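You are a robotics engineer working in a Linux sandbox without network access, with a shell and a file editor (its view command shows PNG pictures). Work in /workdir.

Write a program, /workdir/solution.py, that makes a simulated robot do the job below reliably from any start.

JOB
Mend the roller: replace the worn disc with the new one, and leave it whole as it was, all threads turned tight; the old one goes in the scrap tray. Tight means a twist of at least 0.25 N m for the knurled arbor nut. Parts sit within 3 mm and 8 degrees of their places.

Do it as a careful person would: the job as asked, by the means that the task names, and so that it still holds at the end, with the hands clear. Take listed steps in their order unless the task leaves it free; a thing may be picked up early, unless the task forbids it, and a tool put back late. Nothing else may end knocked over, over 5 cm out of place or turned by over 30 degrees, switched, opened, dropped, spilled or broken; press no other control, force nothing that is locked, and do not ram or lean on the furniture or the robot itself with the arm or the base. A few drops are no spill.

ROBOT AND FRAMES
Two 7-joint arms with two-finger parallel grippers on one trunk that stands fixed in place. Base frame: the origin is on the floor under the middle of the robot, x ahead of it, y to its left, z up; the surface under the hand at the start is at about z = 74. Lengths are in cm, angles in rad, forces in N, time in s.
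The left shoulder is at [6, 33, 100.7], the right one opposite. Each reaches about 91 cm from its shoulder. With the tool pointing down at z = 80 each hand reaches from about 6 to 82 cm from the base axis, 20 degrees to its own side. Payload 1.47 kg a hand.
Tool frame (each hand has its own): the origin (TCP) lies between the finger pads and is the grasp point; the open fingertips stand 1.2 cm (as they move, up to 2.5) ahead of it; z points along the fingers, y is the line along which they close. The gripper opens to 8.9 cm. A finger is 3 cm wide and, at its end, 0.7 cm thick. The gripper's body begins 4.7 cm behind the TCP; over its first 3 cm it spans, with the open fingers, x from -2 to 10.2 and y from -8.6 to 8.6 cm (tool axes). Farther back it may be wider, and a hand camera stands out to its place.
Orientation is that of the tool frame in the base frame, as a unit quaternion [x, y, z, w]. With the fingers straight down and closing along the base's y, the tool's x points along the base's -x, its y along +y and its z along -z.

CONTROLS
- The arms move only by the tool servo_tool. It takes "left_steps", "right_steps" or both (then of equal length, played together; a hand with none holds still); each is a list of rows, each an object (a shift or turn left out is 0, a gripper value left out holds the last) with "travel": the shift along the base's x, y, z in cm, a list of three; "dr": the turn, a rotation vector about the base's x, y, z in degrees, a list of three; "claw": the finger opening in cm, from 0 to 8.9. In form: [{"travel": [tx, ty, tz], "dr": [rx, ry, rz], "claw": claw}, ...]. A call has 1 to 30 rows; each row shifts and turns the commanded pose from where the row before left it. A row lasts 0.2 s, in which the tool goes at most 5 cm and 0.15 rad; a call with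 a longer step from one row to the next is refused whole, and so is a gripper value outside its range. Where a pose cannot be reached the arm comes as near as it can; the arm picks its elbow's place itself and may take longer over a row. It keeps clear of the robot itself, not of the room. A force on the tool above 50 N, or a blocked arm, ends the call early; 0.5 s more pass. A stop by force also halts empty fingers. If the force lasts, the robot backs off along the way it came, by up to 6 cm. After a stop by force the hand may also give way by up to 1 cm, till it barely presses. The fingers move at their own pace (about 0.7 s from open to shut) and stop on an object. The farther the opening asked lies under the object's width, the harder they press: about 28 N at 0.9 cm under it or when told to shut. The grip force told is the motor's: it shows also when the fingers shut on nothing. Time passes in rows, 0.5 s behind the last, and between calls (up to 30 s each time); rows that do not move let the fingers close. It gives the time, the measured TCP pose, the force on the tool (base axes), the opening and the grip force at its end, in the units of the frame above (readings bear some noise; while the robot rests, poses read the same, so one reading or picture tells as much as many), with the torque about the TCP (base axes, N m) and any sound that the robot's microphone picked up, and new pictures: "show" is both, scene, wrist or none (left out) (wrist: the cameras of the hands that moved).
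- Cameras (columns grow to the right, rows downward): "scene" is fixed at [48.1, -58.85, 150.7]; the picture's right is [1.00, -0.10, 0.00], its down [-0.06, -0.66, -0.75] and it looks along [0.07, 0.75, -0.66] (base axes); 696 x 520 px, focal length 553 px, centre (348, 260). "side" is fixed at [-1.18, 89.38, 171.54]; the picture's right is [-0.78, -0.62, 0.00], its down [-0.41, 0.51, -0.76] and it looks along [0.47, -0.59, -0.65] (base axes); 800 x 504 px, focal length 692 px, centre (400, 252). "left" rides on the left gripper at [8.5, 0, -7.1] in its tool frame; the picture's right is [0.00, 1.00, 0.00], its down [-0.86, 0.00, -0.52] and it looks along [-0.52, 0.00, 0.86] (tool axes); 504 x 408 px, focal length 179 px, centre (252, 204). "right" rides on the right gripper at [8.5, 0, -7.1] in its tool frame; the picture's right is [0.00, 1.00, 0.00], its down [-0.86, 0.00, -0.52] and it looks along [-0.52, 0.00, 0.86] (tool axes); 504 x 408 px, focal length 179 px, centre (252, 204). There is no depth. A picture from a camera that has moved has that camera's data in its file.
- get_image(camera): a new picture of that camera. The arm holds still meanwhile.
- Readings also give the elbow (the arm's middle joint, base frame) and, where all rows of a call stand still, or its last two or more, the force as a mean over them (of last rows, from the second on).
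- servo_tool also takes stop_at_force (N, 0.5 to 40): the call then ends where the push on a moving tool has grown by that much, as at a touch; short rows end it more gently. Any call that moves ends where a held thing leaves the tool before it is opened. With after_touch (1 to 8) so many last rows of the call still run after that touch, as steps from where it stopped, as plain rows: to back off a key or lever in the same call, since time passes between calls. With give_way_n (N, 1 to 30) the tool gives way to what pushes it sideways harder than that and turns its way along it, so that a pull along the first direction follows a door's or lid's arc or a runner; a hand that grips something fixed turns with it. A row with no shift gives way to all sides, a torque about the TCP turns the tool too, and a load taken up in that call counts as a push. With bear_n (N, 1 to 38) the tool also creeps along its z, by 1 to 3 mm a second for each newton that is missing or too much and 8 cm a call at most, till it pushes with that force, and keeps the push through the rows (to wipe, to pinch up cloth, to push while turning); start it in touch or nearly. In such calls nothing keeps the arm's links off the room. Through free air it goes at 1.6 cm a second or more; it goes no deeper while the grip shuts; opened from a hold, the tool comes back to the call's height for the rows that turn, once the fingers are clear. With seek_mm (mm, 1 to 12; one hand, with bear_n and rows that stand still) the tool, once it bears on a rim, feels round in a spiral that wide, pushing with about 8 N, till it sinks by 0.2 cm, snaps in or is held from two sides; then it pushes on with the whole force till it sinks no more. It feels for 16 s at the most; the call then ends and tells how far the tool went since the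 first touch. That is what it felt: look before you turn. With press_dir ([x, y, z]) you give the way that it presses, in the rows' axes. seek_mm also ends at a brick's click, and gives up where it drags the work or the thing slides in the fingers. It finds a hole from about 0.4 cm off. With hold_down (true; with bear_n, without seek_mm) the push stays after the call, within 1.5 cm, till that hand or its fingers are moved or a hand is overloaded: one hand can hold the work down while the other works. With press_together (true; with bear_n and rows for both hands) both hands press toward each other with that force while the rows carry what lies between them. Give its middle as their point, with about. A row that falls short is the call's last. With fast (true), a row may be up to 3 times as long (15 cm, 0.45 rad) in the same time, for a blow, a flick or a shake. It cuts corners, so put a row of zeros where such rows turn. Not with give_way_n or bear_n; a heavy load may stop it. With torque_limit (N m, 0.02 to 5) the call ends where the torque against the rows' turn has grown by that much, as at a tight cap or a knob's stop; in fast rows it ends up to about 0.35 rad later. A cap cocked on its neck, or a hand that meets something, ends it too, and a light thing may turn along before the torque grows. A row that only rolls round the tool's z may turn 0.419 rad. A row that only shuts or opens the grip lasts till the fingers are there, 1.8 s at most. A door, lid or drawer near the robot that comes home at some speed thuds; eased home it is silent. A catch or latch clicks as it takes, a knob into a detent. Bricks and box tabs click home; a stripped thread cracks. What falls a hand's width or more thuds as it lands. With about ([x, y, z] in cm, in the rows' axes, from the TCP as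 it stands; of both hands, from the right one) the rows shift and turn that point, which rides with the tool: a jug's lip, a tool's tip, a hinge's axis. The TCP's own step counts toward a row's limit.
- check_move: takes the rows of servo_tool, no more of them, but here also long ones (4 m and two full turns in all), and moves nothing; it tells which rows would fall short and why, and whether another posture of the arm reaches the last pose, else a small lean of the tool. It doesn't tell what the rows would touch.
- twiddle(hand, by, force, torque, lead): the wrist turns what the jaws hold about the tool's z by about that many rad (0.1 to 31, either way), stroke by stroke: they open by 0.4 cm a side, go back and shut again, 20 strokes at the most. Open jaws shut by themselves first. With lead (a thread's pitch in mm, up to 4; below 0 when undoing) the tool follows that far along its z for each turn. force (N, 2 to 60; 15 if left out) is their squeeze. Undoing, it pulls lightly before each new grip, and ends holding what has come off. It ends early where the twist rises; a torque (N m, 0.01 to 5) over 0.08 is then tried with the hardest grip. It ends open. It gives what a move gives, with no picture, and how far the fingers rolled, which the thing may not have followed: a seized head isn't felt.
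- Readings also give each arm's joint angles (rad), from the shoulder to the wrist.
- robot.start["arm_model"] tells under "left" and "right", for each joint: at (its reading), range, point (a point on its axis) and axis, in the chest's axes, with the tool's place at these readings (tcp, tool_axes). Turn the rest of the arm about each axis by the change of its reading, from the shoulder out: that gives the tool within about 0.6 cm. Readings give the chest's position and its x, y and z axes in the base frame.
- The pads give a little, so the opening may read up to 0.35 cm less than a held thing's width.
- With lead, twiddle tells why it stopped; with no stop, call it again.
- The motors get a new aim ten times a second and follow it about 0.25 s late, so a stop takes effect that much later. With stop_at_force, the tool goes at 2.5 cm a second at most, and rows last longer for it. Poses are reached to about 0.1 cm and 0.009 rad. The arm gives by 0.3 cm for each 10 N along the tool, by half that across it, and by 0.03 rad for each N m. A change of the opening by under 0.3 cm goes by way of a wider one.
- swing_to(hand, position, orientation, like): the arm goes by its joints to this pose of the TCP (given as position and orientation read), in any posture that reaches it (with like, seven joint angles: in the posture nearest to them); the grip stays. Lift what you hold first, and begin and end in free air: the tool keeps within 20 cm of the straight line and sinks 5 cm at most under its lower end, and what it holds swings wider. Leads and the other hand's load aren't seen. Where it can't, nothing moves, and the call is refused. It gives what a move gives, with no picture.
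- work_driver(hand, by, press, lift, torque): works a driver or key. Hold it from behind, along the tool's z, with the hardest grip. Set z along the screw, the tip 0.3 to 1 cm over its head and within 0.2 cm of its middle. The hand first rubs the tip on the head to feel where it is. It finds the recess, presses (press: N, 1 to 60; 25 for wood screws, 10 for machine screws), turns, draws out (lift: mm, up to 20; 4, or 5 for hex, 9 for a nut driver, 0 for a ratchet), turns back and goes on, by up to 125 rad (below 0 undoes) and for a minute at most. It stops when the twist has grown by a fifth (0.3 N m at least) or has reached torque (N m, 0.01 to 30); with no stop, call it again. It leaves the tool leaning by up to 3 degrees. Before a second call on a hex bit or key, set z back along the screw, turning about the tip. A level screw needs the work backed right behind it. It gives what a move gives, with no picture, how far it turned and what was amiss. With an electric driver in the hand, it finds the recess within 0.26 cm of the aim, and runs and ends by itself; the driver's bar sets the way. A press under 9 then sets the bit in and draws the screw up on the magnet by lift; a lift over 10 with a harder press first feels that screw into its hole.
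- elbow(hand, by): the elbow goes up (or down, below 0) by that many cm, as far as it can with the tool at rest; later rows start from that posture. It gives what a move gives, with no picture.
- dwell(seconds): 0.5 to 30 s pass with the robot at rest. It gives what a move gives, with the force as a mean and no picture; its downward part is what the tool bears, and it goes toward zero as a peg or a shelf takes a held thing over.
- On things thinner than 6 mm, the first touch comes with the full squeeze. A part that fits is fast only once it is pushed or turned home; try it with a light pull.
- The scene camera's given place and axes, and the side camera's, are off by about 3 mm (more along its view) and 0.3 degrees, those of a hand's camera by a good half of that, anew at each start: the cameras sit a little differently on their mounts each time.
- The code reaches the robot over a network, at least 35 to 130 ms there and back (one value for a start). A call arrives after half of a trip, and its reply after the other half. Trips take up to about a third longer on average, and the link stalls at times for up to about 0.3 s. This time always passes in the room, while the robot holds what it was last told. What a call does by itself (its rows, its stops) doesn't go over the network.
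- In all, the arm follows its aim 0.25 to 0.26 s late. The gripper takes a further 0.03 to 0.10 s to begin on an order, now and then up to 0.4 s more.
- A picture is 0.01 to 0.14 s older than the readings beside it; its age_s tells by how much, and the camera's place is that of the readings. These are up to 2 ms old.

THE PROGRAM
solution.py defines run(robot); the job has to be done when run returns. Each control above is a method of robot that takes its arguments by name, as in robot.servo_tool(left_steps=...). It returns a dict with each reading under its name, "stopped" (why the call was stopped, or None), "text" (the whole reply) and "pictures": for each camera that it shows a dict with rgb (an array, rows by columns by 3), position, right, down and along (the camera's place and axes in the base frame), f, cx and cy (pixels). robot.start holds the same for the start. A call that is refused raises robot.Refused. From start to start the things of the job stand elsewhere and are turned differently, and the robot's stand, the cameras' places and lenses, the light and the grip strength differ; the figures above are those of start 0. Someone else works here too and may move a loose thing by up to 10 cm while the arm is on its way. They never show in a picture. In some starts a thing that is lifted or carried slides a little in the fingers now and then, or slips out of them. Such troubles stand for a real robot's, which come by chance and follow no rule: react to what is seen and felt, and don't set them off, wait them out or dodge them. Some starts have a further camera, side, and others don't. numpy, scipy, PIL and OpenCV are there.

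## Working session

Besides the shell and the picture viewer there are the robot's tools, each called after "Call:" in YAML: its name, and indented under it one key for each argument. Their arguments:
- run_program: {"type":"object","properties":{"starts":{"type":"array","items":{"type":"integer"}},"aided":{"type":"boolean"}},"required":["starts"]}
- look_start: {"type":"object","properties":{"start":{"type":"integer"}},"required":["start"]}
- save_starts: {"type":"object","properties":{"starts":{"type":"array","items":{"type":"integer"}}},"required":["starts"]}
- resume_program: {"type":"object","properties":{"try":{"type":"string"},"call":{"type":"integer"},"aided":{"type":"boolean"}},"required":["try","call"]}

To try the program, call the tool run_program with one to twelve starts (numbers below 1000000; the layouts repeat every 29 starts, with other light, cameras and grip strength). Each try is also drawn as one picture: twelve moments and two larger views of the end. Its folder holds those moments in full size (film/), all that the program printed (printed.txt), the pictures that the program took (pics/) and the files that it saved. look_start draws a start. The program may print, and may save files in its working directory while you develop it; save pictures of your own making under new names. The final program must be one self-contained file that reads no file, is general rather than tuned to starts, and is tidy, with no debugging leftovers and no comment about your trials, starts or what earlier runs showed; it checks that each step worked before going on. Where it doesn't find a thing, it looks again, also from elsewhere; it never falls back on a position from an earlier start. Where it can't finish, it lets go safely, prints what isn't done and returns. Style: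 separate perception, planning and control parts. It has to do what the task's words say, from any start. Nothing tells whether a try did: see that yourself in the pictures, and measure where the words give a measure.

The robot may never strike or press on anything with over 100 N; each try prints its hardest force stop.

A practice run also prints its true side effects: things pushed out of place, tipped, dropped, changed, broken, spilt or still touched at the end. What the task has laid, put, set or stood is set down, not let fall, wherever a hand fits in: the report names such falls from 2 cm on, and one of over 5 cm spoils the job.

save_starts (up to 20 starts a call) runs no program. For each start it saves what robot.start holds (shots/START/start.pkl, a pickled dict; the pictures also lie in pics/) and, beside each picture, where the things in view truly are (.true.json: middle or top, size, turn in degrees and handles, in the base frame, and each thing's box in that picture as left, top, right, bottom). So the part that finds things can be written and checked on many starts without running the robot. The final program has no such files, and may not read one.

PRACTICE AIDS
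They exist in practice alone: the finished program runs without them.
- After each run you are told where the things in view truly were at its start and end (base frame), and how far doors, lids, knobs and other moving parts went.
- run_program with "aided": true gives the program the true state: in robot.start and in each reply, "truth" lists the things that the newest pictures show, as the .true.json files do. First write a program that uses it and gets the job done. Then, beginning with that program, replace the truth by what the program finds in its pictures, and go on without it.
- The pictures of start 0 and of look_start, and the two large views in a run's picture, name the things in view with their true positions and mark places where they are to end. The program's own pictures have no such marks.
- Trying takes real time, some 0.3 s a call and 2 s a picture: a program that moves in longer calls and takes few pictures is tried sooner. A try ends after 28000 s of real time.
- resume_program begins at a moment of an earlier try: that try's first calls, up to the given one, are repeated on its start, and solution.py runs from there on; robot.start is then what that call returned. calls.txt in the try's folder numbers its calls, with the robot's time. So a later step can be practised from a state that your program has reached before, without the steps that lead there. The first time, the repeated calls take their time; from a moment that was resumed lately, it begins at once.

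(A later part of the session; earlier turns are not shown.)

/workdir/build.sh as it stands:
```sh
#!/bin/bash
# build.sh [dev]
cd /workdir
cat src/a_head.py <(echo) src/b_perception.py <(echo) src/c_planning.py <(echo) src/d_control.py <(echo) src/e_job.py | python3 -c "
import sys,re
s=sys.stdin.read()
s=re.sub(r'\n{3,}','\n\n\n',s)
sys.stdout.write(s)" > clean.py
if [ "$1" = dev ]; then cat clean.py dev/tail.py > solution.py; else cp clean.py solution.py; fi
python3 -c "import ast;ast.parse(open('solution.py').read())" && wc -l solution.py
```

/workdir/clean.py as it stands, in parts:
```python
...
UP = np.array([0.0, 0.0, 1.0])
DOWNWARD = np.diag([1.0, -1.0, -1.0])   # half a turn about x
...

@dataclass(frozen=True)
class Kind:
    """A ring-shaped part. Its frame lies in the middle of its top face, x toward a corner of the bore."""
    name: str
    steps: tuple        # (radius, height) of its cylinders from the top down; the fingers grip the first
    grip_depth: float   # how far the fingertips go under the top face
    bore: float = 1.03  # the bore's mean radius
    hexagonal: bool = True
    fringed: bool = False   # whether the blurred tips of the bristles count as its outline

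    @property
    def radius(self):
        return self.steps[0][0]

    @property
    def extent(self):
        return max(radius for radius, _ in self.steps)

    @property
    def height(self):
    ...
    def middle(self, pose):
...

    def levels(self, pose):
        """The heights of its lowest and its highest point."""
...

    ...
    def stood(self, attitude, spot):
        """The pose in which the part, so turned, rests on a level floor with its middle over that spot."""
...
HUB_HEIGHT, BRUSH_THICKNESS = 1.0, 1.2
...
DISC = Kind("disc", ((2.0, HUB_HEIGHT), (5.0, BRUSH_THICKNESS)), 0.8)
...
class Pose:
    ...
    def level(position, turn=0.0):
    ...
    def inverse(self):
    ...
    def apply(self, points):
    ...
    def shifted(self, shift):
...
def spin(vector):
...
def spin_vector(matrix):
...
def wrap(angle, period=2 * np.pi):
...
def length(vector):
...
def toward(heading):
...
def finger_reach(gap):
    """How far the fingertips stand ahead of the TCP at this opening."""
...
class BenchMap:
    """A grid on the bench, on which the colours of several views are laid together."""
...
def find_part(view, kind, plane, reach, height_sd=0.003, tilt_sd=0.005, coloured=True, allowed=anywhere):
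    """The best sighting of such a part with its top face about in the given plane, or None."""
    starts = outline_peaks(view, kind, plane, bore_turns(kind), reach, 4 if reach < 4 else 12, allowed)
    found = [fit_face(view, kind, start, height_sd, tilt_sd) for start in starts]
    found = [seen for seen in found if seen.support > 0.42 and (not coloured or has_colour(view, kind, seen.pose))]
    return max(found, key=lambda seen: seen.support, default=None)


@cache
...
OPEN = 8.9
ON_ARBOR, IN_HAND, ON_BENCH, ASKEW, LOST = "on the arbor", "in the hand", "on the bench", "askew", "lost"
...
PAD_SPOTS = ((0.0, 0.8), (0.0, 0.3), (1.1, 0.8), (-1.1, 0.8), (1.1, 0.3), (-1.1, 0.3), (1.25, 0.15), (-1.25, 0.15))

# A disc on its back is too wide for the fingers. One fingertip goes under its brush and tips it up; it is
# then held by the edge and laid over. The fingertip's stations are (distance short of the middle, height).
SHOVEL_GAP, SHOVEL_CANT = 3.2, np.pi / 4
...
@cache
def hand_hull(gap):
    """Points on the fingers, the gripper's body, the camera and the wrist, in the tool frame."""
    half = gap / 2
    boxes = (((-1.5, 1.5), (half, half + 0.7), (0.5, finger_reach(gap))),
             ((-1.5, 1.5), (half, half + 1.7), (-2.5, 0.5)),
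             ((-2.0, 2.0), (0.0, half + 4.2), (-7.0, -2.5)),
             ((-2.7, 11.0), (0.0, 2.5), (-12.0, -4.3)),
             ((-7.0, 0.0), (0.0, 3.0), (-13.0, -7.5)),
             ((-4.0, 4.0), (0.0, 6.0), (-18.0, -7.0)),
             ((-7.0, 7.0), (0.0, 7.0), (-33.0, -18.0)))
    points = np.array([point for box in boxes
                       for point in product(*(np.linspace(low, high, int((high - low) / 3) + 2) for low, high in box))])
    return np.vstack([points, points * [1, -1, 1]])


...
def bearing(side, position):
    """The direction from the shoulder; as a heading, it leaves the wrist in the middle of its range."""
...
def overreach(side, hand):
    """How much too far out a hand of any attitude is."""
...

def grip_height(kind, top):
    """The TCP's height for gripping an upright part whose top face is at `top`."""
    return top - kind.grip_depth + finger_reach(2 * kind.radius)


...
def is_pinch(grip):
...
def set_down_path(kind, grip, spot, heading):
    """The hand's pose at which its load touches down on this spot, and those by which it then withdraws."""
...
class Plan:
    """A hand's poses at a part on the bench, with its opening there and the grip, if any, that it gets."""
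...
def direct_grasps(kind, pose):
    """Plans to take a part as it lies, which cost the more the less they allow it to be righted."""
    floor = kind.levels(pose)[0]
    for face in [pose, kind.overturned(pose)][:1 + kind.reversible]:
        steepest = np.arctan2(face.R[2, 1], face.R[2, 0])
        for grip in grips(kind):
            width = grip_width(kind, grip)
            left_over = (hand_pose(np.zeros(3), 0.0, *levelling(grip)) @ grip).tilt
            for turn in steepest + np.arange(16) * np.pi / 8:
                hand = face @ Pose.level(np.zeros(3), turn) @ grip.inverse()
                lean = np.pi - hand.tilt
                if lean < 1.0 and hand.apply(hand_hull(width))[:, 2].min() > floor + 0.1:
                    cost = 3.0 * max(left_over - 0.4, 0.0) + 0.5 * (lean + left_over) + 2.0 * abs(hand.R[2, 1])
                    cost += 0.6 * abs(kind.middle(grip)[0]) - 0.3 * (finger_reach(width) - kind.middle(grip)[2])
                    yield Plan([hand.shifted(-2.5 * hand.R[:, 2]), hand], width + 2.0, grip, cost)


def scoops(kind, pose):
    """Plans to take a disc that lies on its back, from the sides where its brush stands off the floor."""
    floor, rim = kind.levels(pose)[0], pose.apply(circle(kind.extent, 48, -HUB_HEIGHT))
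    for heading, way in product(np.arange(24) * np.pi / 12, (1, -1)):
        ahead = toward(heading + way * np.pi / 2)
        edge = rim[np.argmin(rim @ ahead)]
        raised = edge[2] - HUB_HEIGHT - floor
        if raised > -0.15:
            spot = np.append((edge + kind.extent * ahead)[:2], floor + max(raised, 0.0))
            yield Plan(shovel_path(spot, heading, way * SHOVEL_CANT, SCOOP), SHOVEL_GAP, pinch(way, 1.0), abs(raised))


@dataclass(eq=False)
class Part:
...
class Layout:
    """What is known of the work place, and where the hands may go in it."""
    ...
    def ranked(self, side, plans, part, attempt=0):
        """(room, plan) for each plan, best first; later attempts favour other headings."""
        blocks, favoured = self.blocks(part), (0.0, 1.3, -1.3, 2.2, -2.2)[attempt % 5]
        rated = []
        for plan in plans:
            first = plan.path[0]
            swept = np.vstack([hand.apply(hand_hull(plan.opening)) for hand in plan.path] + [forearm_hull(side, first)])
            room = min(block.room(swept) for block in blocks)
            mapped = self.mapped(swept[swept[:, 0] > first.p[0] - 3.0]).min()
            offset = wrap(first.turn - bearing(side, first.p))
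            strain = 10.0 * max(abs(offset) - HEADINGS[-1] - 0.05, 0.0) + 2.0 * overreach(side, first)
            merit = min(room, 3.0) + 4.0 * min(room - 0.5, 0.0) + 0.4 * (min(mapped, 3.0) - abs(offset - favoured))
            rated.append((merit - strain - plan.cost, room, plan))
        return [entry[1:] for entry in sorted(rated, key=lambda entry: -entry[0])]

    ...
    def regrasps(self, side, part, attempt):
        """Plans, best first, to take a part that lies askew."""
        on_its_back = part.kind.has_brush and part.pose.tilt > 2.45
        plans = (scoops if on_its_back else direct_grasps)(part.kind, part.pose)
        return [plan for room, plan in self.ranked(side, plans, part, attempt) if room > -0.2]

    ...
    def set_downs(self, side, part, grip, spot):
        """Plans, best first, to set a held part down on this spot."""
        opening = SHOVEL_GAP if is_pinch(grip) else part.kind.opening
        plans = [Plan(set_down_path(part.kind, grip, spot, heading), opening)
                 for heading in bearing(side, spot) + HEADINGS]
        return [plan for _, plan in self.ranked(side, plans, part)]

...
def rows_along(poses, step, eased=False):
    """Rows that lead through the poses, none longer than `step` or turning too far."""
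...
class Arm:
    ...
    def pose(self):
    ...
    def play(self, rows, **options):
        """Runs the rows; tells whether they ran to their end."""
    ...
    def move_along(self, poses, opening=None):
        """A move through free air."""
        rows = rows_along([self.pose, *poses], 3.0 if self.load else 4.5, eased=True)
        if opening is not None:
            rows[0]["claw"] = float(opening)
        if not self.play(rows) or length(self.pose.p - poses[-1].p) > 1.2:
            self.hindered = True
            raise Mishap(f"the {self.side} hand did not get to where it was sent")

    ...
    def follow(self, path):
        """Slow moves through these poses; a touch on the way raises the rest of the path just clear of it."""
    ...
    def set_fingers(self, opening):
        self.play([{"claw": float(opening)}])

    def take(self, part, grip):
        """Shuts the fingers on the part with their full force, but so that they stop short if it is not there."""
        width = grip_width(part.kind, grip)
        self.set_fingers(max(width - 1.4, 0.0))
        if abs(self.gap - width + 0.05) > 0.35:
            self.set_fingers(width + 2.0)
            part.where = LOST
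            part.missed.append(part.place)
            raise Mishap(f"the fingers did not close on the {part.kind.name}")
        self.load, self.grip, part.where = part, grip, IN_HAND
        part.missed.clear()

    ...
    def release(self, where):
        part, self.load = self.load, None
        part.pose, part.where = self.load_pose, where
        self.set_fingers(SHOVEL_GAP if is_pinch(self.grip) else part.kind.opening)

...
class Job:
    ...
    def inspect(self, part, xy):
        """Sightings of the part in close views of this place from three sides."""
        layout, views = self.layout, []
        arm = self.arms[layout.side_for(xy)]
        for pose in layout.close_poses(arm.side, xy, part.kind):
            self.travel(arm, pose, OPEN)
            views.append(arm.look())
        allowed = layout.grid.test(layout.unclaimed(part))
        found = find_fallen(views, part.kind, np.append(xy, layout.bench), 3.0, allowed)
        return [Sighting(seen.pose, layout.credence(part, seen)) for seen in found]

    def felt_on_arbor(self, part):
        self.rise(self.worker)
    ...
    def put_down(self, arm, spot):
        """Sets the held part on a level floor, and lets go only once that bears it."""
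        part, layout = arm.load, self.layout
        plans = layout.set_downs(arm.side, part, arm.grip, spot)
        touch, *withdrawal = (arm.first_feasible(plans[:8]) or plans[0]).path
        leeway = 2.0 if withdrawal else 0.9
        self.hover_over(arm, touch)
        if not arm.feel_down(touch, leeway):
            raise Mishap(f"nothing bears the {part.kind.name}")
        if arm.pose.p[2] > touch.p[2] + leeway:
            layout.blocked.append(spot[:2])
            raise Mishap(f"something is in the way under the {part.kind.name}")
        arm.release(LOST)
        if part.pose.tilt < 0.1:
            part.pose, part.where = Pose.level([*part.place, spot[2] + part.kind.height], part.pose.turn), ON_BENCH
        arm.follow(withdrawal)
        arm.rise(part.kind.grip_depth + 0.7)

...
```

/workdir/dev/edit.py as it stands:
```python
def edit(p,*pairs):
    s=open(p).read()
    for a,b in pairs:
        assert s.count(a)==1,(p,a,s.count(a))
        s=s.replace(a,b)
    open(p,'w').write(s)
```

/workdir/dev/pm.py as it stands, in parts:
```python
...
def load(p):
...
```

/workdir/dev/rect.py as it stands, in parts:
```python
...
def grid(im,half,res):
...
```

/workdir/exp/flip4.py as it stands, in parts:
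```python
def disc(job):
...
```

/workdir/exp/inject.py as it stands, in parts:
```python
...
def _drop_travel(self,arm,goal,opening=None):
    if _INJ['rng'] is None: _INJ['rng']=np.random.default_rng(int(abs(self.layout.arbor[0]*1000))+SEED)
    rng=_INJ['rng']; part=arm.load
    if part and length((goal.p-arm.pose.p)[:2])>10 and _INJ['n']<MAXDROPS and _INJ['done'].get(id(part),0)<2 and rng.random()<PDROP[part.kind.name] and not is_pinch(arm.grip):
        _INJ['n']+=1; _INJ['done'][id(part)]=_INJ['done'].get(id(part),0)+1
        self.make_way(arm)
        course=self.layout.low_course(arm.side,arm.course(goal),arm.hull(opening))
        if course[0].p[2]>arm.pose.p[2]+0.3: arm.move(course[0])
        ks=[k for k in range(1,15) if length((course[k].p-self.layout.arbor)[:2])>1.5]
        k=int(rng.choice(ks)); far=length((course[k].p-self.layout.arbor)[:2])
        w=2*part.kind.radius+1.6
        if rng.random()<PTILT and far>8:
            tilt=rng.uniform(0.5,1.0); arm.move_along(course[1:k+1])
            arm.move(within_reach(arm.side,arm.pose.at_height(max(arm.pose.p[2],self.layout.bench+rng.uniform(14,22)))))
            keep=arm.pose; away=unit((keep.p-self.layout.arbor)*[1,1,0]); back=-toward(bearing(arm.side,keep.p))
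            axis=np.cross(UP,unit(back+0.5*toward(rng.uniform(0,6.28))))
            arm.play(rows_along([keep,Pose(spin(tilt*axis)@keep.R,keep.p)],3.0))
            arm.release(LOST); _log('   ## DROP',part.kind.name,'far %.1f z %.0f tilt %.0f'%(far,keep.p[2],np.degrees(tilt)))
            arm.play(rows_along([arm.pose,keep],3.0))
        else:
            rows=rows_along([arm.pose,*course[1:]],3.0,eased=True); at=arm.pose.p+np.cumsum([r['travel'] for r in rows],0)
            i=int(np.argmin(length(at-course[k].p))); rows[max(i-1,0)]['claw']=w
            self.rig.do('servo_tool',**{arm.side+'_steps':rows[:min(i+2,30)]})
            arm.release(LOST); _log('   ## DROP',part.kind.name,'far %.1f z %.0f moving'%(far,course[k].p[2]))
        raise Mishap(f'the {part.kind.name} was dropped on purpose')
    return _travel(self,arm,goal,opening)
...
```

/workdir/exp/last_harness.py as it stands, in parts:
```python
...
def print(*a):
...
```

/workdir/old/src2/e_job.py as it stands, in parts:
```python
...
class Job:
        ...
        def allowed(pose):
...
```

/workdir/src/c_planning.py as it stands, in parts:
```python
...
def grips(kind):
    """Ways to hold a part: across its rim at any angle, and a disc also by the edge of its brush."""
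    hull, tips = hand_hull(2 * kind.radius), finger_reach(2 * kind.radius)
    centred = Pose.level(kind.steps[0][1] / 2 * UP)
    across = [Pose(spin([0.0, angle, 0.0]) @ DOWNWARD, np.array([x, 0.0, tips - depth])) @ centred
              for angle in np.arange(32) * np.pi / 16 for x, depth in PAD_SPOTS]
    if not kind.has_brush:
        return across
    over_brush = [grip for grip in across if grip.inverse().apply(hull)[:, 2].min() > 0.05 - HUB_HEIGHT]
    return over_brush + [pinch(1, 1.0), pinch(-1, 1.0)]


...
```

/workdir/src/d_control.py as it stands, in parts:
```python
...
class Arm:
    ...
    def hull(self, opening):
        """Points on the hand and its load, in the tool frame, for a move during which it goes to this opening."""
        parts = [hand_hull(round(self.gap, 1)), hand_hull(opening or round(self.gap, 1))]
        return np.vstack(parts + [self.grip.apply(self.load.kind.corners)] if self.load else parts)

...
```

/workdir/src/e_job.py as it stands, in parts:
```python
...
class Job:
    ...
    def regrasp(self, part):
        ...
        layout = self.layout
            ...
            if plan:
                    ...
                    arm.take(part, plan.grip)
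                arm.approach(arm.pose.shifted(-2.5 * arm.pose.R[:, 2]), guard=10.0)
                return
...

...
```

```bash
cd /workdir && python3 - <<'EOF'
import sys; sys.path.insert(0,'dev')
from edit import edit
import re
p='src/c_planning.py'
s=open(p).read()
def cut(s,start,end,new):
    i=s.index(start); j=s.index(end,i); return s[:i]+new+s[j:]
s=cut(s,"# A disc on its back is too wide","@cache\ndef hand_hull",'''# A disc's brush is wider than the open fingers, but they wedge on its rim this far short of its middle.
WEDGE_OFFSET = np.sqrt(DISC.extent ** 2 - (OPEN / 2) ** 2)


def hand_pose(position, heading, slant=0.0):
    """Fingers down with the camera's side toward `heading`; a slant raises that side."""
    return Pose(spin(heading * UP) @ DOWNWARD @ spin([0.0, slant, 0.0]), np.array(position, float))


''')
s=cut(s,"def grip_height(kind, top):","@dataclass\nclass Plan:",'''class Wedge(Pose):
    """A grip across a disc's brush, with the disc's x axis pointing away from the fingers."""


def grip_height(kind, top):
    """The TCP's height for gripping an upright part whose top face is at `top`."""
    return top - kind.grip_depth + finger_reach(2 * kind.radius)


def grip_width(kind, grip):
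    return OPEN - 0.15 if isinstance(grip, Wedge) else 2 * kind.radius


def wedges():
    """Grips for a disc whose hub faces away from the hand: its brush at the fingers' ends or at their sides."""
    tips = finger_reach(OPEN)
    for way, angle in product((1, -1), (0.0, 0.35, 0.67, np.pi / 2)):
        attitude = spin([0.0, way * (angle - np.pi / 2), 0.0]) @ Pose.level(np.zeros(3), (1 - way) * np.pi / 2).R
        touch = np.array([1.5 * way, 0.0, tips - 0.9]) if angle > 1.0 else tips * UP
        offset = WEDGE_OFFSET + (0.0 if angle > 1.0 else BRUSH_THICKNESS / 2 * np.tan(angle))
        yield Wedge(attitude, touch + attitude @ [offset, 0.0, HUB_HEIGHT + BRUSH_THICKNESS / 2])


@cache
def grips(kind):
    """Ways to hold a part: across its rim at any angle, and a disc also across its brush."""
    hull, tips = hand_hull(2 * kind.radius), finger_reach(2 * kind.radius)
    centred = Pose.level(kind.steps[0][1] / 2 * UP)
    across = [Pose(spin([0.0, angle, 0.0]) @ DOWNWARD, np.array([x, 0.0, tips - depth])) @ centred
              for angle in np.arange(32) * np.pi / 16 for x, depth in PAD_SPOTS]
    if not kind.has_brush:
        return across
    return [grip for grip in across if grip.inverse().apply(hull)[:, 2].min() > 0.05 - HUB_HEIGHT] + list(wedges())


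def levelling(grip):
    """The slant with which a hand on the bench brings its load nearest to upright.

    A disc that cannot be turned on past its edge stays flat on its back.
    """
    slant = np.arctan2(grip.R[0, 2], -grip.R[2, 2])
    if isinstance(grip, Wedge):
        return np.clip(slant, -0.85, 0.9) if abs(slant) < 2.4 else 0.0
    return np.clip(slant, -0.5, 0.9)


def set_down_pose(kind, grip, spot, heading):
    """The hand's pose at which its load touches down on this spot."""
    hand = kind.stood(hand_pose(spot, heading, levelling(grip)).R @ grip.R, spot) @ grip.inverse()
    return hand.shifted(max(spot[2] - hand.apply(hand_hull(grip_width(kind, grip)))[:, 2].min(), 0.0) * UP)


def way_in(hand, grip):
    """The poses by which the open fingers come to this grip; a wedge is pushed home, which centres the disc."""
    if isinstance(grip, Wedge):
        return [hand.shifted(step * (hand @ grip).R[:, 0]) for step in (-2.0, 0.5)]
    return [hand.shifted(-2.5 * hand.R[:, 2]), hand]


''')
s=cut(s,"def scoops(kind, pose):","@dataclass(eq=False)","")
open(p,'w').write(s)
edit(p,
("(hand_pose(np.zeros(3), 0.0, *levelling(grip)) @ grip).tilt","(hand_pose(np.zeros(3), 0.0, levelling(grip)) @ grip).tilt"),
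("yield Plan([hand.shifted(-2.5 * hand.R[:, 2]), hand], width + 2.0, grip, cost)","yield Plan(way_in(hand, grip), min(width + 2.0, OPEN), grip, cost)"),
('''        on_its_back = part.kind.has_brush and part.pose.tilt > 2.45
        plans = (scoops if on_its_back else direct_grasps)(part.kind, part.pose)
''','''        plans = direct_grasps(part.kind, part.pose)
'''),
('''        opening = SHOVEL_GAP if is_pinch(grip) else part.kind.opening
        plans = [Plan(set_down_path(part.kind, grip, spot, heading), opening)
''','''        plans = [Plan([set_down_pose(part.kind, grip, spot, heading)], min(grip_width(part.kind, grip) + 1.4, OPEN))
'''),
('''2.0 * overreach(side, first)
''','''2.0 * overreach(side, first)
            strain += 2.5 * max(first.R[:, 2] @ toward(bearing(side, first.p)) - 0.3, 0.0)     # a straight wrist flips
'''))
edit('src/a_head.py',
('''    @property
    def turn(self):''','''    def distance(self, other):
        """How far a point 10 cm from the origin may move from the one pose to the other."""
        return length(self.p - other.p) + 10.0 * length(spin_vector(self.R.T @ other.R))

    @property
    def turn(self):'''))
edit('src/d_control.py',
('''        """A move through free air."""
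        rows = rows_along([self.pose, *poses], 3.0 if self.load else 4.5, eased=True)
''','''        """A move through free air; if it fails, the hand goes back the way it came."""
        poses = [self.pose, *poses]
        rows = rows_along(poses, 3.0 if self.load else 4.5, eased=True)
'''),
('''        if not self.play(rows) or length(self.pose.p - poses[-1].p) > 1.2:
            self.hindered = True
''','''        if not self.play(rows) or self.pose.distance(poses[-1]) > 2.0:
            self.hindered = True
            reached = np.argmin([self.pose.distance(pose) for pose in poses])
            self.play(rows_along([self.pose, *poses[reached::-1]], 3.0, eased=True))
'''),
('''[{"claw": float(opening)}])''','''[{"claw": float(np.clip(opening, 0.0, OPEN))}])'''),
("self.set_fingers(max(width - 1.4, 0.0))","self.set_fingers(width - 1.4)"),
("self.set_fingers(SHOVEL_GAP if is_pinch(self.grip) else part.kind.opening)","self.set_fingers(grip_width(part.kind, self.grip) + 1.4)"))
edit('src/e_job.py',
("        touch, *withdrawal = (arm","        touch, = (arm"),
("        leeway = 2.0 if withdrawal else 0.9\n","        leeway = 2.0 if isinstance(arm.grip, Wedge) else 0.9      # a wedged disc may sag\n"),
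("        arm.follow(withdrawal)\n",""),
("for seen in found]\n\n    def felt_on","for seen in found\n                if allowed(part.kind.middle(seen.pose)[None, :2]).all()]\n\n    def felt_on"))
edit('exp/inject.py',("not is_pinch(arm.grip)","not isinstance(arm.grip,Wedge)"))
EOF
./build.sh && python3 dev/lint.py; cat > dev/t_wedge.py <<'EOF'
import sys,time; sys.path[:0]=['.','dev']
from clean import *
d=lambda a:int(round(np.degrees(a)))
for g in wedges():
    h=set_down_pose(DISC,g,np.zeros(3),0.)
    print(g.p.round(2),'x',g.R[:,0].round(2),'z',g.R[:,2].round(2),'lev',d(levelling(g)),'left',d((h@g).tilt),'tcp',h.p.round(1),'part low %.2f'%DISC.levels(h@g)[0],'hull low %.2f'%h.apply(hand_hull(8.9))[:,2].min(), round(np.linalg.det(g.R)))
def mk(A=(51.5,23,92.95)):
    L=Layout(np.array(A),Pose.level([A[0]-5,A[1]-23,74.35]),[])
    L.grid=BenchMap(L.bench); L.open_map=np.full(L.grid.xy.shape[:2],20.); L.plate=Pose.level([*A[:2],L.bench+1.5],0.)
    return L
f=lambda e:'room %.1f lean %d off %d wedge %d lev %d left %d'%(e[0],180-d(e[1].path[0].tilt),d(wrap(e[1].path[0].turn-bearing('left',e[1].path[0].p))),isinstance(e[1].grip,Wedge),d(levelling(e[1].grip)),d((hand_pose(np.zeros(3),0,levelling(e[1].grip))@e[1].grip).tilt))
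def test(L,pose,name):
    p=Part(DISC,pose,ASKEW,89.95); L.parts[:]=[p]; t0=time.time()
    r=L.ranked('left',list(direct_grasps(DISC,p.pose)),p)
    ok=[e for e in r if e[0]>-0.2]
    print(name,len(r),len(ok),'| first',ok and f(ok[0]),'| roomiest',r and f(max(r,key=lambda e:e[0])),round(time.time()-t0,1))
L=mk()
for tilt,dist in ((180,20),(180,8.3),(180,11),(165,10.5),(150,10),(114,6.75),(72,7.4),(90,7.0),(90,20),(128,7.5),(50,8.3)):
    for az in (215,180,270,90,45,0):
        out=toward(np.radians(az))
        R=spin(np.radians(tilt)*np.cross(UP,out)) if tilt<=90 else spin(-np.radians(tilt)*np.cross(UP,out))
        test(L,DISC.stood(R,np.append(L.arbor[:2]+dist*out[:2],L.bench)),'%d %.1f az%d'%(tilt,dist,az))
for off in ((0,0),(2.5,0),(2.5,2.5)):
    test(L,DISC.stood(DOWNWARD,L.tray.p+[*off,0]),'tray %s'%(off,))
EOF
OMP_NUM_THREADS=1 OPENBLAS_NUM_THREADS=1 python3 dev/t_wedge.py
```

```text
1961 solution.py
unused globals ['run']
unused members []
unknown members ['CELL']
[-1.6   0.    3.53] x [0. 0. 1.] z [-1.  0.  0.] lev -49 left 41 tcp [3.  0.  6.1] part low 0.00 hull low 0.65 1
[-0.65  0.    4.15] x [0.34 0.   0.94] z [-0.94  0.    0.34] lev -49 left 61 tcp [2.6 0.  7.7] part low -0.00 hull low 2.27 1
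[0.46 0.   4.4 ] x [0.62 0.   0.78] z [-0.78  0.    0.62] lev -49 left 80 tcp [1.9 0.  8.6] part low -0.00 hull low 3.14 1
[3.78 0.   1.95] x [1. 0. 0.] z [0. 0. 1.] lev 0 left 180 tcp [-3.8  0.   2. ] part low 0.00 hull low 0.70 1
[1.6  0.   3.53] x [-0.  0.  1.] z [1. 0. 0.] lev 52 left 38 tcp [-3.1  0.   5.8] part low 0.00 hull low 3.82 1
[0.65 0.   4.15] x [-0.34  0.    0.94] z [0.94 0.   0.34] lev 52 left 58 tcp [-2.7  0.   7.5] part low -0.00 hull low 5.53 1
[-0.46  0.    4.4 ] x [-0.62  0.    0.78] z [0.78 0.   0.62] lev 52 left 77 tcp [-2.1  0.   8.5] part low -0.00 hull low 6.51 1
[-3.78  0.    1.95] x [-1.  0.  0.] z [0. 0. 1.] lev 0 left 180 tcp [3.8 0.  2. ] part low 0.00 hull low 0.70 1
180 20.0 az215 48 23 | first room 3.0 lean 52 off 57 wedge 1 lev -49 left 80 | roomiest room 6.3 lean 52 off 5 wedge 1 lev -49 left 80 0.2
180 20.0 az180 48 42 | first room 6.3 lean 52 off 78 wedge 1 lev -49 left 80 | roomiest room 12.6 lean 52 off -1 wedge 1 lev -49 left 80 0.2
180 20.0 az270 48 6 | first room 1.0 lean 0 off -31 wedge 1 lev 0 left 180 | roomiest room 1.0 lean 0 off -31 wedge 1 lev 0 left 180 0.2
180 20.0 az90 48 44 | first room 10.8 lean 52 off -64 wedge 1 lev -49 left 80 | roomiest room 13.6 lean 52 off -109 wedge 1 lev -49 left 80 0.2
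180 20.0 az45 48 44 | first room 7.5 lean 52 off -77 wedge 1 lev -49 left 80 | roomiest room 12.2 lean 52 off -142 wedge 1 lev -49 left 80 0.2
180 20.0 az0 48 44 | first room 2.3 lean 52 off 81 wedge 1 lev -49 left 80 | roomiest room 12.6 lean 52 off -151 wedge 1 lev -49 left 80 0.2
180 8.3 az215 48 3 | first room 1.3 lean 52 off 13 wedge 1 lev -49 left 80 | roomiest room 1.3 lean 52 off 13 wedge 1 lev -49 left 80 0.2
180 8.3 az180 48 5 | first room 2.8 lean 52 off 18 wedge 1 lev -49 left 80 | roomiest room 2.8 lean 52 off 18 wedge 1 lev -49 left 80 0.2
180 8.3 az270 48 0 | first [] | roomiest room -0.5 lean 52 off 139 wedge 1 lev -49 left 80 0.2
180 8.3 az90 48 5 | first room 2.8 lean 52 off -95 wedge 1 lev -49 left 80 | roomiest room 2.8 lean 52 off -95 wedge 1 lev -49 left 80 0.2
180 8.3 az45 48 7 | first room 2.2 lean 52 off -114 wedge 1 lev -49 left 80 | roomiest room 2.8 lean 52 off -135 wedge 1 lev -49 left 80 0.2
180 8.3 az0 48 5 | first room 0.1 lean 52 off -129 wedge 1 lev -49 left 80 | roomiest room 2.8 lean 52 off -170 wedge 1 lev -49 left 80 0.2
180 11.0 az215 48 12 | first room 2.0 lean 52 off 16 wedge 1 lev -49 left 80 | roomiest room 2.0 lean 52 off 16 wedge 1 lev -49 left 80 0.2
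180 11.0 az180 48 18 | first room 3.8 lean 52 off 45 wedge 1 lev -49 left 80 | roomiest room 5.5 lean 52 off 19 wedge 1 lev -49 left 80 0.2
180 11.0 az270 48 4 | first room -0.0 lean 0 off 53 wedge 1 lev 0 left 180 | roomiest room -0.0 lean 0 off 53 wedge 1 lev 0 left 180 0.2
180 11.0 az90 48 18 | first room 4.1 lean 52 off -76 wedge 1 lev -49 left 80 | roomiest room 5.5 lean 52 off -98 wedge 1 lev -49 left 80 0.2
180 11.0 az45 48 18 | first room 2.9 lean 52 off -94 wedge 1 lev -49 left 80 | roomiest room 5.5 lean 52 off -137 wedge 1 lev -49 left 80 0.2
180 11.0 az0 48 18 | first room 0.6 lean 52 off -108 wedge 1 lev -49 left 80 | roomiest room 5.5 lean 52 off -171 wedge 1 lev -49 left 80 0.2
165 10.5 az215 25 0 | first [] | roomiest room -2.1 lean 15 off -128 wedge 1 lev 0 left 180 0.1
165 10.5 az180 25 0 | first [] | roomiest room -2.1 lean 15 off -166 wedge 1 lev 0 left 180 0.1
165 10.5 az270 25 0 | first [] | roomiest room -2.1 lean 15 off -72 wedge 1 lev 0 left 180 0.1
165 10.5 az90 25 0 | first [] | roomiest room -2.1 lean 15 off 96 wedge 1 lev 0 left 180 0.1
165 10.5 az45 25 0 | first [] | roomiest room -2.1 lean 15 off 52 wedge 1 lev 0 left 180 0.1
165 10.5 az0 25 0 | first [] | roomiest room -2.1 lean 15 off 11 wedge 1 lev 0 left 180 0.1
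150 10.0 az215 34 0 | first [] | roomiest room -0.4 lean 30 off -127 wedge 1 lev 0 left 180 0.1
150 10.0 az180 34 0 | first [] | roomiest room -0.4 lean 30 off -166 wedge 1 lev 0 left 180 0.2
150 10.0 az270 34 0 | first [] | roomiest room -0.4 lean 30 off -71 wedge 1 lev 0 left 180 0.2
150 10.0 az90 34 0 | first [] | roomiest room -0.4 lean 30 off 96 wedge 1 lev 0 left 180 0.2
150 10.0 az45 34 0 | first [] | roomiest room -0.4 lean 30 off 52 wedge 1 lev 0 left 180 0.2
150 10.0 az0 34 0 | first [] | roomiest room -0.4 lean 30 off 11 wedge 1 lev 0 left 180 0.2
114 6.8 az215 30 0 | first [] | roomiest room -0.5 lean 14 off -127 wedge 1 lev -49 left 80 0.1
114 6.8 az180 30 0 | first [] | roomiest room -0.5 lean 14 off -166 wedge 1 lev -49 left 80 0.1
114 6.8 az270 30 0 | first [] | roomiest room -0.5 lean 14 off -71 wedge 1 lev -49 left 80 0.1
114 6.8 az90 30 0 | first [] | roomiest room -0.5 lean 14 off 96 wedge 1 lev -49 left 80 0.1
114 6.8 az45 30 0 | first [] | roomiest room -0.5 lean 14 off 52 wedge 1 lev -49 left 80 0.1
114 6.8 az0 30 0 | first [] | roomiest room -0.5 lean 14 off 11 wedge 1 lev -49 left 80 0.1
72 7.4 az215 54 34 | first room 2.6 lean 27 off -121 wedge 0 lev 45 left 0 | roomiest room 2.7 lean 52 off 90 wedge 0 lev -22 left 0 0.2
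72 7.4 az180 54 36 | first room 2.9 lean 50 off 17 wedge 0 lev -22 left 0 | roomiest room 3.1 lean 38 off -163 wedge 0 lev 34 left 0 0.2
72 7.4 az270 54 27 | first room 2.1 lean 27 off -65 wedge 0 lev 45 left 0 | roomiest room 2.1 lean 27 off -65 wedge 0 lev 45 left 0 0.2
72 7.4 az90 54 36 | first room 2.9 lean 49 off 87 wedge 0 lev 23 left 0 | roomiest room 3.1 lean 38 off 88 wedge 0 lev 34 left 0 0.2
72 7.4 az45 54 36 | first room 3.1 lean 38 off 47 wedge 0 lev 34 left 0 | roomiest room 3.1 lean 38 off 47 wedge 0 lev 34 left 0 0.2
72 7.4 az0 54 36 | first room 2.8 lean 27 off 10 wedge 0 lev 45 left 0 | roomiest room 3.1 lean 38 off 10 wedge 0 lev 34 left 0 0.2
90 7.0 az215 39 8 | first room 1.7 lean 34 off -121 wedge 0 lev 52 left 5 | roomiest room 2.3 lean 40 off -107 wedge 0 lev 52 left 5 0.2
90 7.0 az180 39 9 | first room 2.5 lean 56 off 17 wedge 0 lev -29 left 5 | roomiest room 2.8 lean 34 off -164 wedge 0 lev 52 left 5 0.2
90 7.0 az270 39 9 | first room 1.2 lean 40 off -50 wedge 0 lev 52 left 5 | roomiest room 1.2 lean 40 off -50 wedge 0 lev 52 left 5 0.2
90 7.0 az90 39 9 | first room 2.8 lean 34 off 88 wedge 0 lev 52 left 5 | roomiest room 2.8 lean 34 off 88 wedge 0 lev 52 left 5 0.2
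90 7.0 az45 39 9 | first room 2.8 lean 34 off 47 wedge 0 lev 52 left 5 | roomiest room 2.8 lean 34 off 47 wedge 0 lev 52 left 5 0.2
90 7.0 az0 39 9 | first room 2.8 lean 34 off 10 wedge 0 lev 52 left 5 | roomiest room 2.8 lean 34 off 10 wedge 0 lev 52 left 5 0.2
90 20.0 az215 39 29 | first room 3.2 lean 0 off 71 wedge 1 lev -49 left 41 | roomiest room 5.9 lean 45 off -112 wedge 1 lev 52 left 38 0.2
90 20.0 az180 39 34 | first room 3.2 lean 0 off 21 wedge 1 lev -49 left 41 | roomiest room 14.0 lean 54 off -135 wedge 0 lev 52 left 5 0.2
90 20.0 az270 39 29 | first room 3.3 lean 0 off -57 wedge 1 lev 52 left 38 | roomiest room 3.3 lean 0 off -57 wedge 1 lev 52 left 38 0.2
90 20.0 az90 39 34 | first room 14.3 lean 34 off 73 wedge 0 lev 52 left 5 | roomiest room 14.4 lean 56 off -109 wedge 0 lev -29 left 5 0.2
90 20.0 az45 39 34 | first room 7.2 lean 0 off 41 wedge 1 lev 52 left 38 | roomiest room 12.3 lean 56 off -142 wedge 0 lev -29 left 5 0.2
90 20.0 az0 39 34 | first room 7.2 lean 0 off 9 wedge 1 lev 52 left 38 | roomiest room 13.5 lean 45 off 8 wedge 0 lev 45 left 0 0.2
128 7.5 az215 48 2 | first room -0.1 lean 52 off 52 wedge 1 lev 0 left 180 | roomiest room -0.1 lean 52 off -128 wedge 1 lev 0 left 180 0.2
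128 7.5 az180 48 2 | first room -0.1 lean 52 off 14 wedge 1 lev 0 left 180 | roomiest room -0.1 lean 52 off 14 wedge 1 lev 0 left 180 0.2
128 7.5 az270 48 1 | first room -0.1 lean 52 off 108 wedge 1 lev 0 left 180 | roomiest room -0.1 lean 52 off 108 wedge 1 lev 0 left 180 0.2
128 7.5 az90 48 2 | first room -0.1 lean 52 off -83 wedge 1 lev 0 left 180 | roomiest room -0.1 lean 52 off -83 wedge 1 lev 0 left 180 0.2
128 7.5 az45 48 2 | first room -0.1 lean 52 off 53 wedge 1 lev 0 left 180 | roomiest room -0.1 lean 52 off 53 wedge 1 lev 0 left 180 0.2
128 7.5 az0 48 2 | first room -0.1 lean 52 off 11 wedge 1 lev 0 left 180 | roomiest room -0.1 lean 52 off -169 wedge 1 lev 0 left 180 0.2
50 8.3 az215 190 172 | first room 2.2 lean 50 off 61 wedge 0 lev 0 left 0 | roomiest room 2.9 lean 27 off -120 wedge 0 lev 23 left 0 0.7
50 8.3 az180 190 177 | first room 3.1 lean 50 off 17 wedge 0 lev 0 left 0 | roomiest room 3.6 lean 39 off -163 wedge 0 lev 11 left 0 0.7
50 8.3 az270 190 145 | first room 2.3 lean 50 off 116 wedge 0 lev 0 left 0 | roomiest room 2.4 lean 50 off 115 wedge 0 lev 0 left 0 0.7
50 8.3 az90 190 177 | first room 3.1 lean 50 off 87 wedge 0 lev 0 left 0 | roomiest room 3.6 lean 39 off 87 wedge 0 lev 11 left 0 0.7
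50 8.3 az45 190 177 | first room 2.9 lean 27 off 47 wedge 0 lev 23 left 0 | roomiest room 2.9 lean 27 off 47 wedge 0 lev 23 left 0 0.7
50 8.3 az0 190 177 | first room 2.9 lean 27 off 10 wedge 0 lev 23 left 0 | roomiest room 3.6 lean 39 off 10 wedge 0 lev 11 left 0 0.7
tray (0, 0) 48 11 | first room -0.2 lean 52 off 44 wedge 1 lev -49 left 80 | roomiest room 0.1 lean 0 off 35 wedge 1 lev 0 left 180 0.2
tray (2.5, 0) 48 3 | first room -0.2 lean 52 off 42 wedge 1 lev -49 left 80 | roomiest room 1.2 lean 0 off 42 wedge 1 lev 0 left 180 0.2
tray (2.5, 2.5) 48 6 | first room 0.4 lean 0 off 87 wedge 1 lev 0 left 180 | roomiest room 0.4 lean 0 off 87 wedge 1 lev 0 left 180 0.2
```

```bash
cd /workdir && python3 - <<'EOF'
import sys; sys.path.insert(0,'dev')
from edit import edit
p='src/c_planning.py'
s=open(p).read()
def cut(s,start,end,new):
    i=s.index(start); j=s.index(end,i); return s[:i]+new+s[j:]
s=cut(s,"def wedges():","@cache\ndef grips",'''def wedge(way, angle, x, short):
    """One of the WEDGES, for a disc that stands out to the side `way` of the tool's x with its hub turned away."""
    attitude = spin([0.0, way * (angle - np.pi / 2), 0.0]) @ spin((1 - way) * np.pi / 2 * UP)
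    touch = np.array([way * x, 0.0, finger_reach(OPEN) - short])
    return Wedge(attitude, touch + attitude @ [WEDGE_OFFSET, 0.0, HUB_HEIGHT + BRUSH_THICKNESS / 2])


def load_hull(kind, grip):
    """Points on a held part, in the tool frame; a wedged disc may sag till it is in line with the fingers."""
    return np.vstack([pose.apply(kind.corners) for pose in [grip] + [wedge(1, *WEDGES[0])] * isinstance(grip, Wedge)])


''')
open(p,'w').write(s)
edit(p,
('''WEDGE_OFFSET = np.sqrt(DISC.extent ** 2 - (OPEN / 2) ** 2)
''','''WEDGE_OFFSET = np.sqrt(DISC.extent ** 2 - (OPEN / 2) ** 2)

# How they may do so: (angle from the fingers to the disc's plane, touch along the tool's x, short of the fingertips).
WEDGES = ((0.0, 0.0, 0.0), (0.35, 0.0, 0.0), (0.67, 0.0, 0.0), (0.95, 1.5, 0.0), (1.2, 1.5, 0.0), (np.pi / 2, 1.5, 0.9))
'''),
('''    return [grip for grip in across if grip.inverse().apply(hull)[:, 2].min() > 0.05 - HUB_HEIGHT] + list(wedges())
''','''    over_brush = [grip for grip in across if grip.inverse().apply(hull)[:, 2].min() > 0.05 - HUB_HEIGHT]
    return over_brush + [wedge(way, *touch) for way in (1, -1) for touch in WEDGES]
'''),
("if abs(slant) < 2.4 else","if abs(slant) < 3.0 else"),
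("    A disc that cannot be turned on past its edge stays flat on its back.","    A disc that lies square to the fingers cannot be turned over, and stays flat on its back."))
edit('src/d_control.py',("[self.grip.apply(self.load.kind.corners)]","[load_hull(self.load.kind, self.grip)]"))
edit('src/e_job.py',("leeway = 2.0 if isinstance(arm.grip, Wedge) else 0.9      # a wedged disc may sag","leeway = 2.5 if isinstance(arm.grip, Wedge) else 0.9"),
("arm.pose.shifted(-2.5 * arm.pose.R[:, 2]), guard=10.0","arm.pose.shifted(-3.5 * arm.pose.R[:, 2]), guard=10.0"))
EOF
./build.sh && python3 dev/lint.py; sed -i 's/for g in wedges():/for g in grips(DISC)[-12:]:/' dev/t_wedge.py; OMP_NUM_THREADS=1 OPENBLAS_NUM_THREADS=1 python3 dev/t_wedge.py | grep -v "^72\|^50\|^90" | cut -c1-170
```

```text
1967 solution.py
unused globals ['run']
unused members []
unknown members ['CELL']
[-1.6   0.    3.53] x [0. 0. 1.] z [-1.  0.  0.] lev -49 left 41 tcp [3.  0.  6.1] part low 0.00 hull low 0.65 1
[-0.72  0.    3.94] x [0.34 0.   0.94] z [-0.94  0.    0.34] lev -49 left 61 tcp [2.5 0.  7.5] part low -0.00 hull low 2.08 1
[0.16 0.   4.03] x [0.62 0.   0.78] z [-0.78  0.    0.62] lev -49 left 80 tcp [1.8 0.  8.1] part low 0.00 hull low 2.67 1
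[2.42 0.   3.88] x [0.81 0.   0.58] z [-0.58  0.    0.81] lev -49 left 96 tcp [0.2 0.  9.3] part low 0.00 hull low 3.83 1
[3.05 0.   3.57] x [0.93 0.   0.36] z [-0.36  0.    0.93] lev -49 left 110 tcp [-0.4  0.   9. ] part low 0.00 hull low 3.57 1
[3.78 0.   1.95] x [1. 0. 0.] z [0. 0. 1.] lev 0 left 180 tcp [-3.8  0.   2. ] part low 0.00 hull low 0.70 1
[1.6  0.   3.53] x [-0.  0.  1.] z [1. 0. 0.] lev 52 left 38 tcp [-3.1  0.   5.8] part low 0.00 hull low 3.82 1
[0.72 0.   3.94] x [-0.34  0.    0.94] z [0.94 0.   0.34] lev 52 left 58 tcp [-2.6  0.   7.3] part low -0.00 hull low 5.34 1
[-0.16  0.    4.03] x [-0.62  0.    0.78] z [0.78 0.   0.62] lev 52 left 77 tcp [-2.  0.  8.] part low 0.00 hull low 6.05 1
[-2.42  0.    3.88] x [-0.81  0.    0.58] z [0.58 0.   0.81] lev 52 left 93 tcp [-0.4  0.   9.3] part low 0.00 hull low 7.30 1
[-3.05  0.    3.57] x [-0.93  0.    0.36] z [0.36 0.   0.93] lev 52 left 107 tcp [0.1 0.  9.1] part low 0.00 hull low 7.13 1
[-3.78  0.    1.95] x [-1.  0.  0.] z [0. 0. 1.] lev 0 left 180 tcp [3.8 0.  2. ] part low 0.00 hull low 0.70 1
180 20.0 az215 80 37 | first room 4.4 lean 52 off 31 wedge 1 lev -49 left 80 | roomiest room 6.7 lean 21 off -175 wedge 1 lev 52 left 107 0.3
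180 20.0 az180 80 68 | first room 6.3 lean 52 off 77 wedge 1 lev -49 left 80 | roomiest room 12.5 lean 21 off 179 wedge 1 lev 52 left 107 0.3
180 20.0 az270 80 12 | first room 0.3 lean 21 off -31 wedge 1 lev 52 left 107 | roomiest room 1.0 lean 0 off -31 wedge 1 lev 0 left 180 0.2
180 20.0 az90 80 70 | first room 10.5 lean 52 off -63 wedge 1 lev -49 left 80 | roomiest room 13.6 lean 21 off 70 wedge 1 lev 52 left 107 0.2
180 20.0 az45 80 70 | first room 7.2 lean 52 off -76 wedge 1 lev -49 left 80 | roomiest room 12.2 lean 52 off -142 wedge 1 lev -49 left 80 0.2
180 20.0 az0 80 70 | first room 2.3 lean 52 off 81 wedge 1 lev -49 left 80 | roomiest room 12.2 lean 52 off -151 wedge 1 lev -49 left 80 0.2
180 8.3 az215 80 9 | first room 0.9 lean 52 off 12 wedge 1 lev -49 left 80 | roomiest room 1.1 lean 21 off -167 wedge 1 lev 52 left 107 0.2
180 8.3 az180 80 10 | first room 2.3 lean 52 off 17 wedge 1 lev -49 left 80 | roomiest room 2.8 lean 21 off -162 wedge 1 lev 52 left 107 0.2
180 8.3 az270 80 0 | first [] | roomiest room -0.3 lean 21 off -62 wedge 1 lev 52 left 107 0.2
180 8.3 az90 80 10 | first room 2.3 lean 52 off -94 wedge 1 lev -49 left 80 | roomiest room 2.8 lean 21 off 84 wedge 1 lev 52 left 107 0.2
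180 8.3 az45 80 14 | first room 1.7 lean 52 off -113 wedge 1 lev -49 left 80 | roomiest room 2.8 lean 21 off 45 wedge 1 lev 52 left 107 0.2
180 8.3 az0 80 10 | first room 2.8 lean 21 off 9 wedge 1 lev 52 left 107 | roomiest room 2.8 lean 21 off 9 wedge 1 lev 52 left 107 0.2
180 11.0 az215 80 17 | first room 1.8 lean 52 off 16 wedge 1 lev -49 left 80 | roomiest room 1.8 lean 52 off 16 wedge 1 lev -49 left 80 0.2
180 11.0 az180 80 32 | first room 3.6 lean 52 off 45 wedge 1 lev -49 left 80 | roomiest room 5.5 lean 21 off -161 wedge 1 lev 52 left 107 0.2
180 11.0 az270 80 7 | first room 0.2 lean 21 off 53 wedge 1 lev -49 left 110 | roomiest room 0.2 lean 21 off 53 wedge 1 lev -49 left 110 0.2
180 11.0 az90 80 32 | first room 3.6 lean 52 off -75 wedge 1 lev -49 left 80 | roomiest room 5.5 lean 21 off 81 wedge 1 lev 52 left 107 0.2
180 11.0 az45 80 32 | first room 4.1 lean 52 off -115 wedge 1 lev -49 left 80 | roomiest room 5.0 lean 52 off -137 wedge 1 lev -49 left 80 0.2
180 11.0 az0 80 32 | first room 4.4 lean 21 off 30 wedge 1 lev 52 left 107 | roomiest room 5.5 lean 21 off 9 wedge 1 lev 52 left 107 0.2
165 10.5 az215 47 0 | first [] | roomiest room -2.1 lean 15 off -128 wedge 1 lev 0 left 180 0.1
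165 10.5 az180 47 0 | first [] | roomiest room -2.1 lean 15 off -166 wedge 1 lev 0 left 180 0.1
165 10.5 az270 47 0 | first [] | roomiest room -2.1 lean 15 off -72 wedge 1 lev 0 left 180 0.1
165 10.5 az90 47 0 | first [] | roomiest room -2.1 lean 15 off 96 wedge 1 lev 0 left 180 0.1
165 10.5 az45 47 0 | first [] | roomiest room -2.1 lean 15 off 52 wedge 1 lev 0 left 180 0.1
165 10.5 az0 47 0 | first [] | roomiest room -2.1 lean 15 off 11 wedge 1 lev 0 left 180 0.2
150 10.0 az215 58 0 | first [] | roomiest room -0.4 lean 30 off -127 wedge 1 lev 0 left 180 0.2
150 10.0 az180 58 0 | first [] | roomiest room -0.4 lean 30 off -166 wedge 1 lev 0 left 180 0.2
150 10.0 az270 58 0 | first [] | roomiest room -0.4 lean 30 off -71 wedge 1 lev 0 left 180 0.1
150 10.0 az90 58 0 | first [] | roomiest room -0.4 lean 30 off 96 wedge 1 lev 0 left 180 0.1
150 10.0 az45 58 0 | first [] | roomiest room -0.4 lean 30 off 52 wedge 1 lev 0 left 180 0.1
150 10.0 az0 58 0 | first [] | roomiest room -0.4 lean 30 off 11 wedge 1 lev 0 left 180 0.1
114 6.8 az215 50 3 | first room 0.2 lean 45 off 53 wedge 1 lev 52 left 107 | roomiest room 0.3 lean 45 off -127 wedge 1 lev -49 left 110 0.1
114 6.8 az180 50 3 | first room 0.2 lean 45 off 14 wedge 1 lev 52 left 107 | roomiest room 0.3 lean 45 off -166 wedge 1 lev -49 left 110 0.1
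114 6.8 az270 50 3 | first room 0.2 lean 45 off 109 wedge 1 lev 52 left 107 | roomiest room 0.2 lean 45 off 109 wedge 1 lev 52 left 107 0.1
114 6.8 az90 50 3 | first room 0.2 lean 45 off -84 wedge 1 lev 52 left 107 | roomiest room 0.3 lean 45 off 96 wedge 1 lev -49 left 110 0.1
114 6.8 az45 50 3 | first room 0.3 lean 45 off 52 wedge 1 lev -49 left 110 | roomiest room 0.3 lean 45 off 52 wedge 1 lev -49 left 110 0.1
114 6.8 az0 50 3 | first room -0.1 lean 30 off 11 wedge 1 lev -49 left 96 | roomiest room 0.3 lean 45 off 11 wedge 1 lev -49 left 110 0.1
128 7.5 az215 76 2 | first room -0.1 lean 52 off 52 wedge 1 lev 0 left 180 | roomiest room -0.1 lean 52 off -128 wedge 1 lev 0 left 180 0.2
128 7.5 az180 76 2 | first room -0.1 lean 52 off 14 wedge 1 lev 0 left 180 | roomiest room -0.1 lean 52 off 14 wedge 1 lev 0 left 180 0.2
128 7.5 az270 76 1 | first room -0.1 lean 52 off 108 wedge 1 lev 0 left 180 | roomiest room -0.1 lean 52 off 108 wedge 1 lev 0 left 180 0.2
128 7.5 az90 76 2 | first room -0.1 lean 52 off -83 wedge 1 lev 0 left 180 | roomiest room -0.1 lean 52 off -83 wedge 1 lev 0 left 180 0.2
128 7.5 az45 76 2 | first room -0.1 lean 52 off 53 wedge 1 lev 0 left 180 | roomiest room -0.1 lean 52 off 53 wedge 1 lev 0 left 180 0.2
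128 7.5 az0 76 2 | first room -0.1 lean 52 off 11 wedge 1 lev 0 left 180 | roomiest room -0.1 lean 52 off -169 wedge 1 lev 0 left 180 0.2
tray (0, 0) 80 8 | first room 0.1 lean 0 off 35 wedge 1 lev 0 left 180 | roomiest room 0.1 lean 0 off 35 wedge 1 lev 0 left 180 0.2
tray (2.5, 0) 80 5 | first room 0.7 lean 21 off 42 wedge 1 lev -49 left 110 | roomiest room 1.2 lean 0 off 42 wedge 1 lev 0 left 180 0.2
tray (2.5, 2.5) 80 12 | first room 0.0 lean 21 off -71 wedge 1 lev 52 left 107 | roomiest room 0.4 lean 0 off 87 wedge 1 lev 0 left 180 0.2
```

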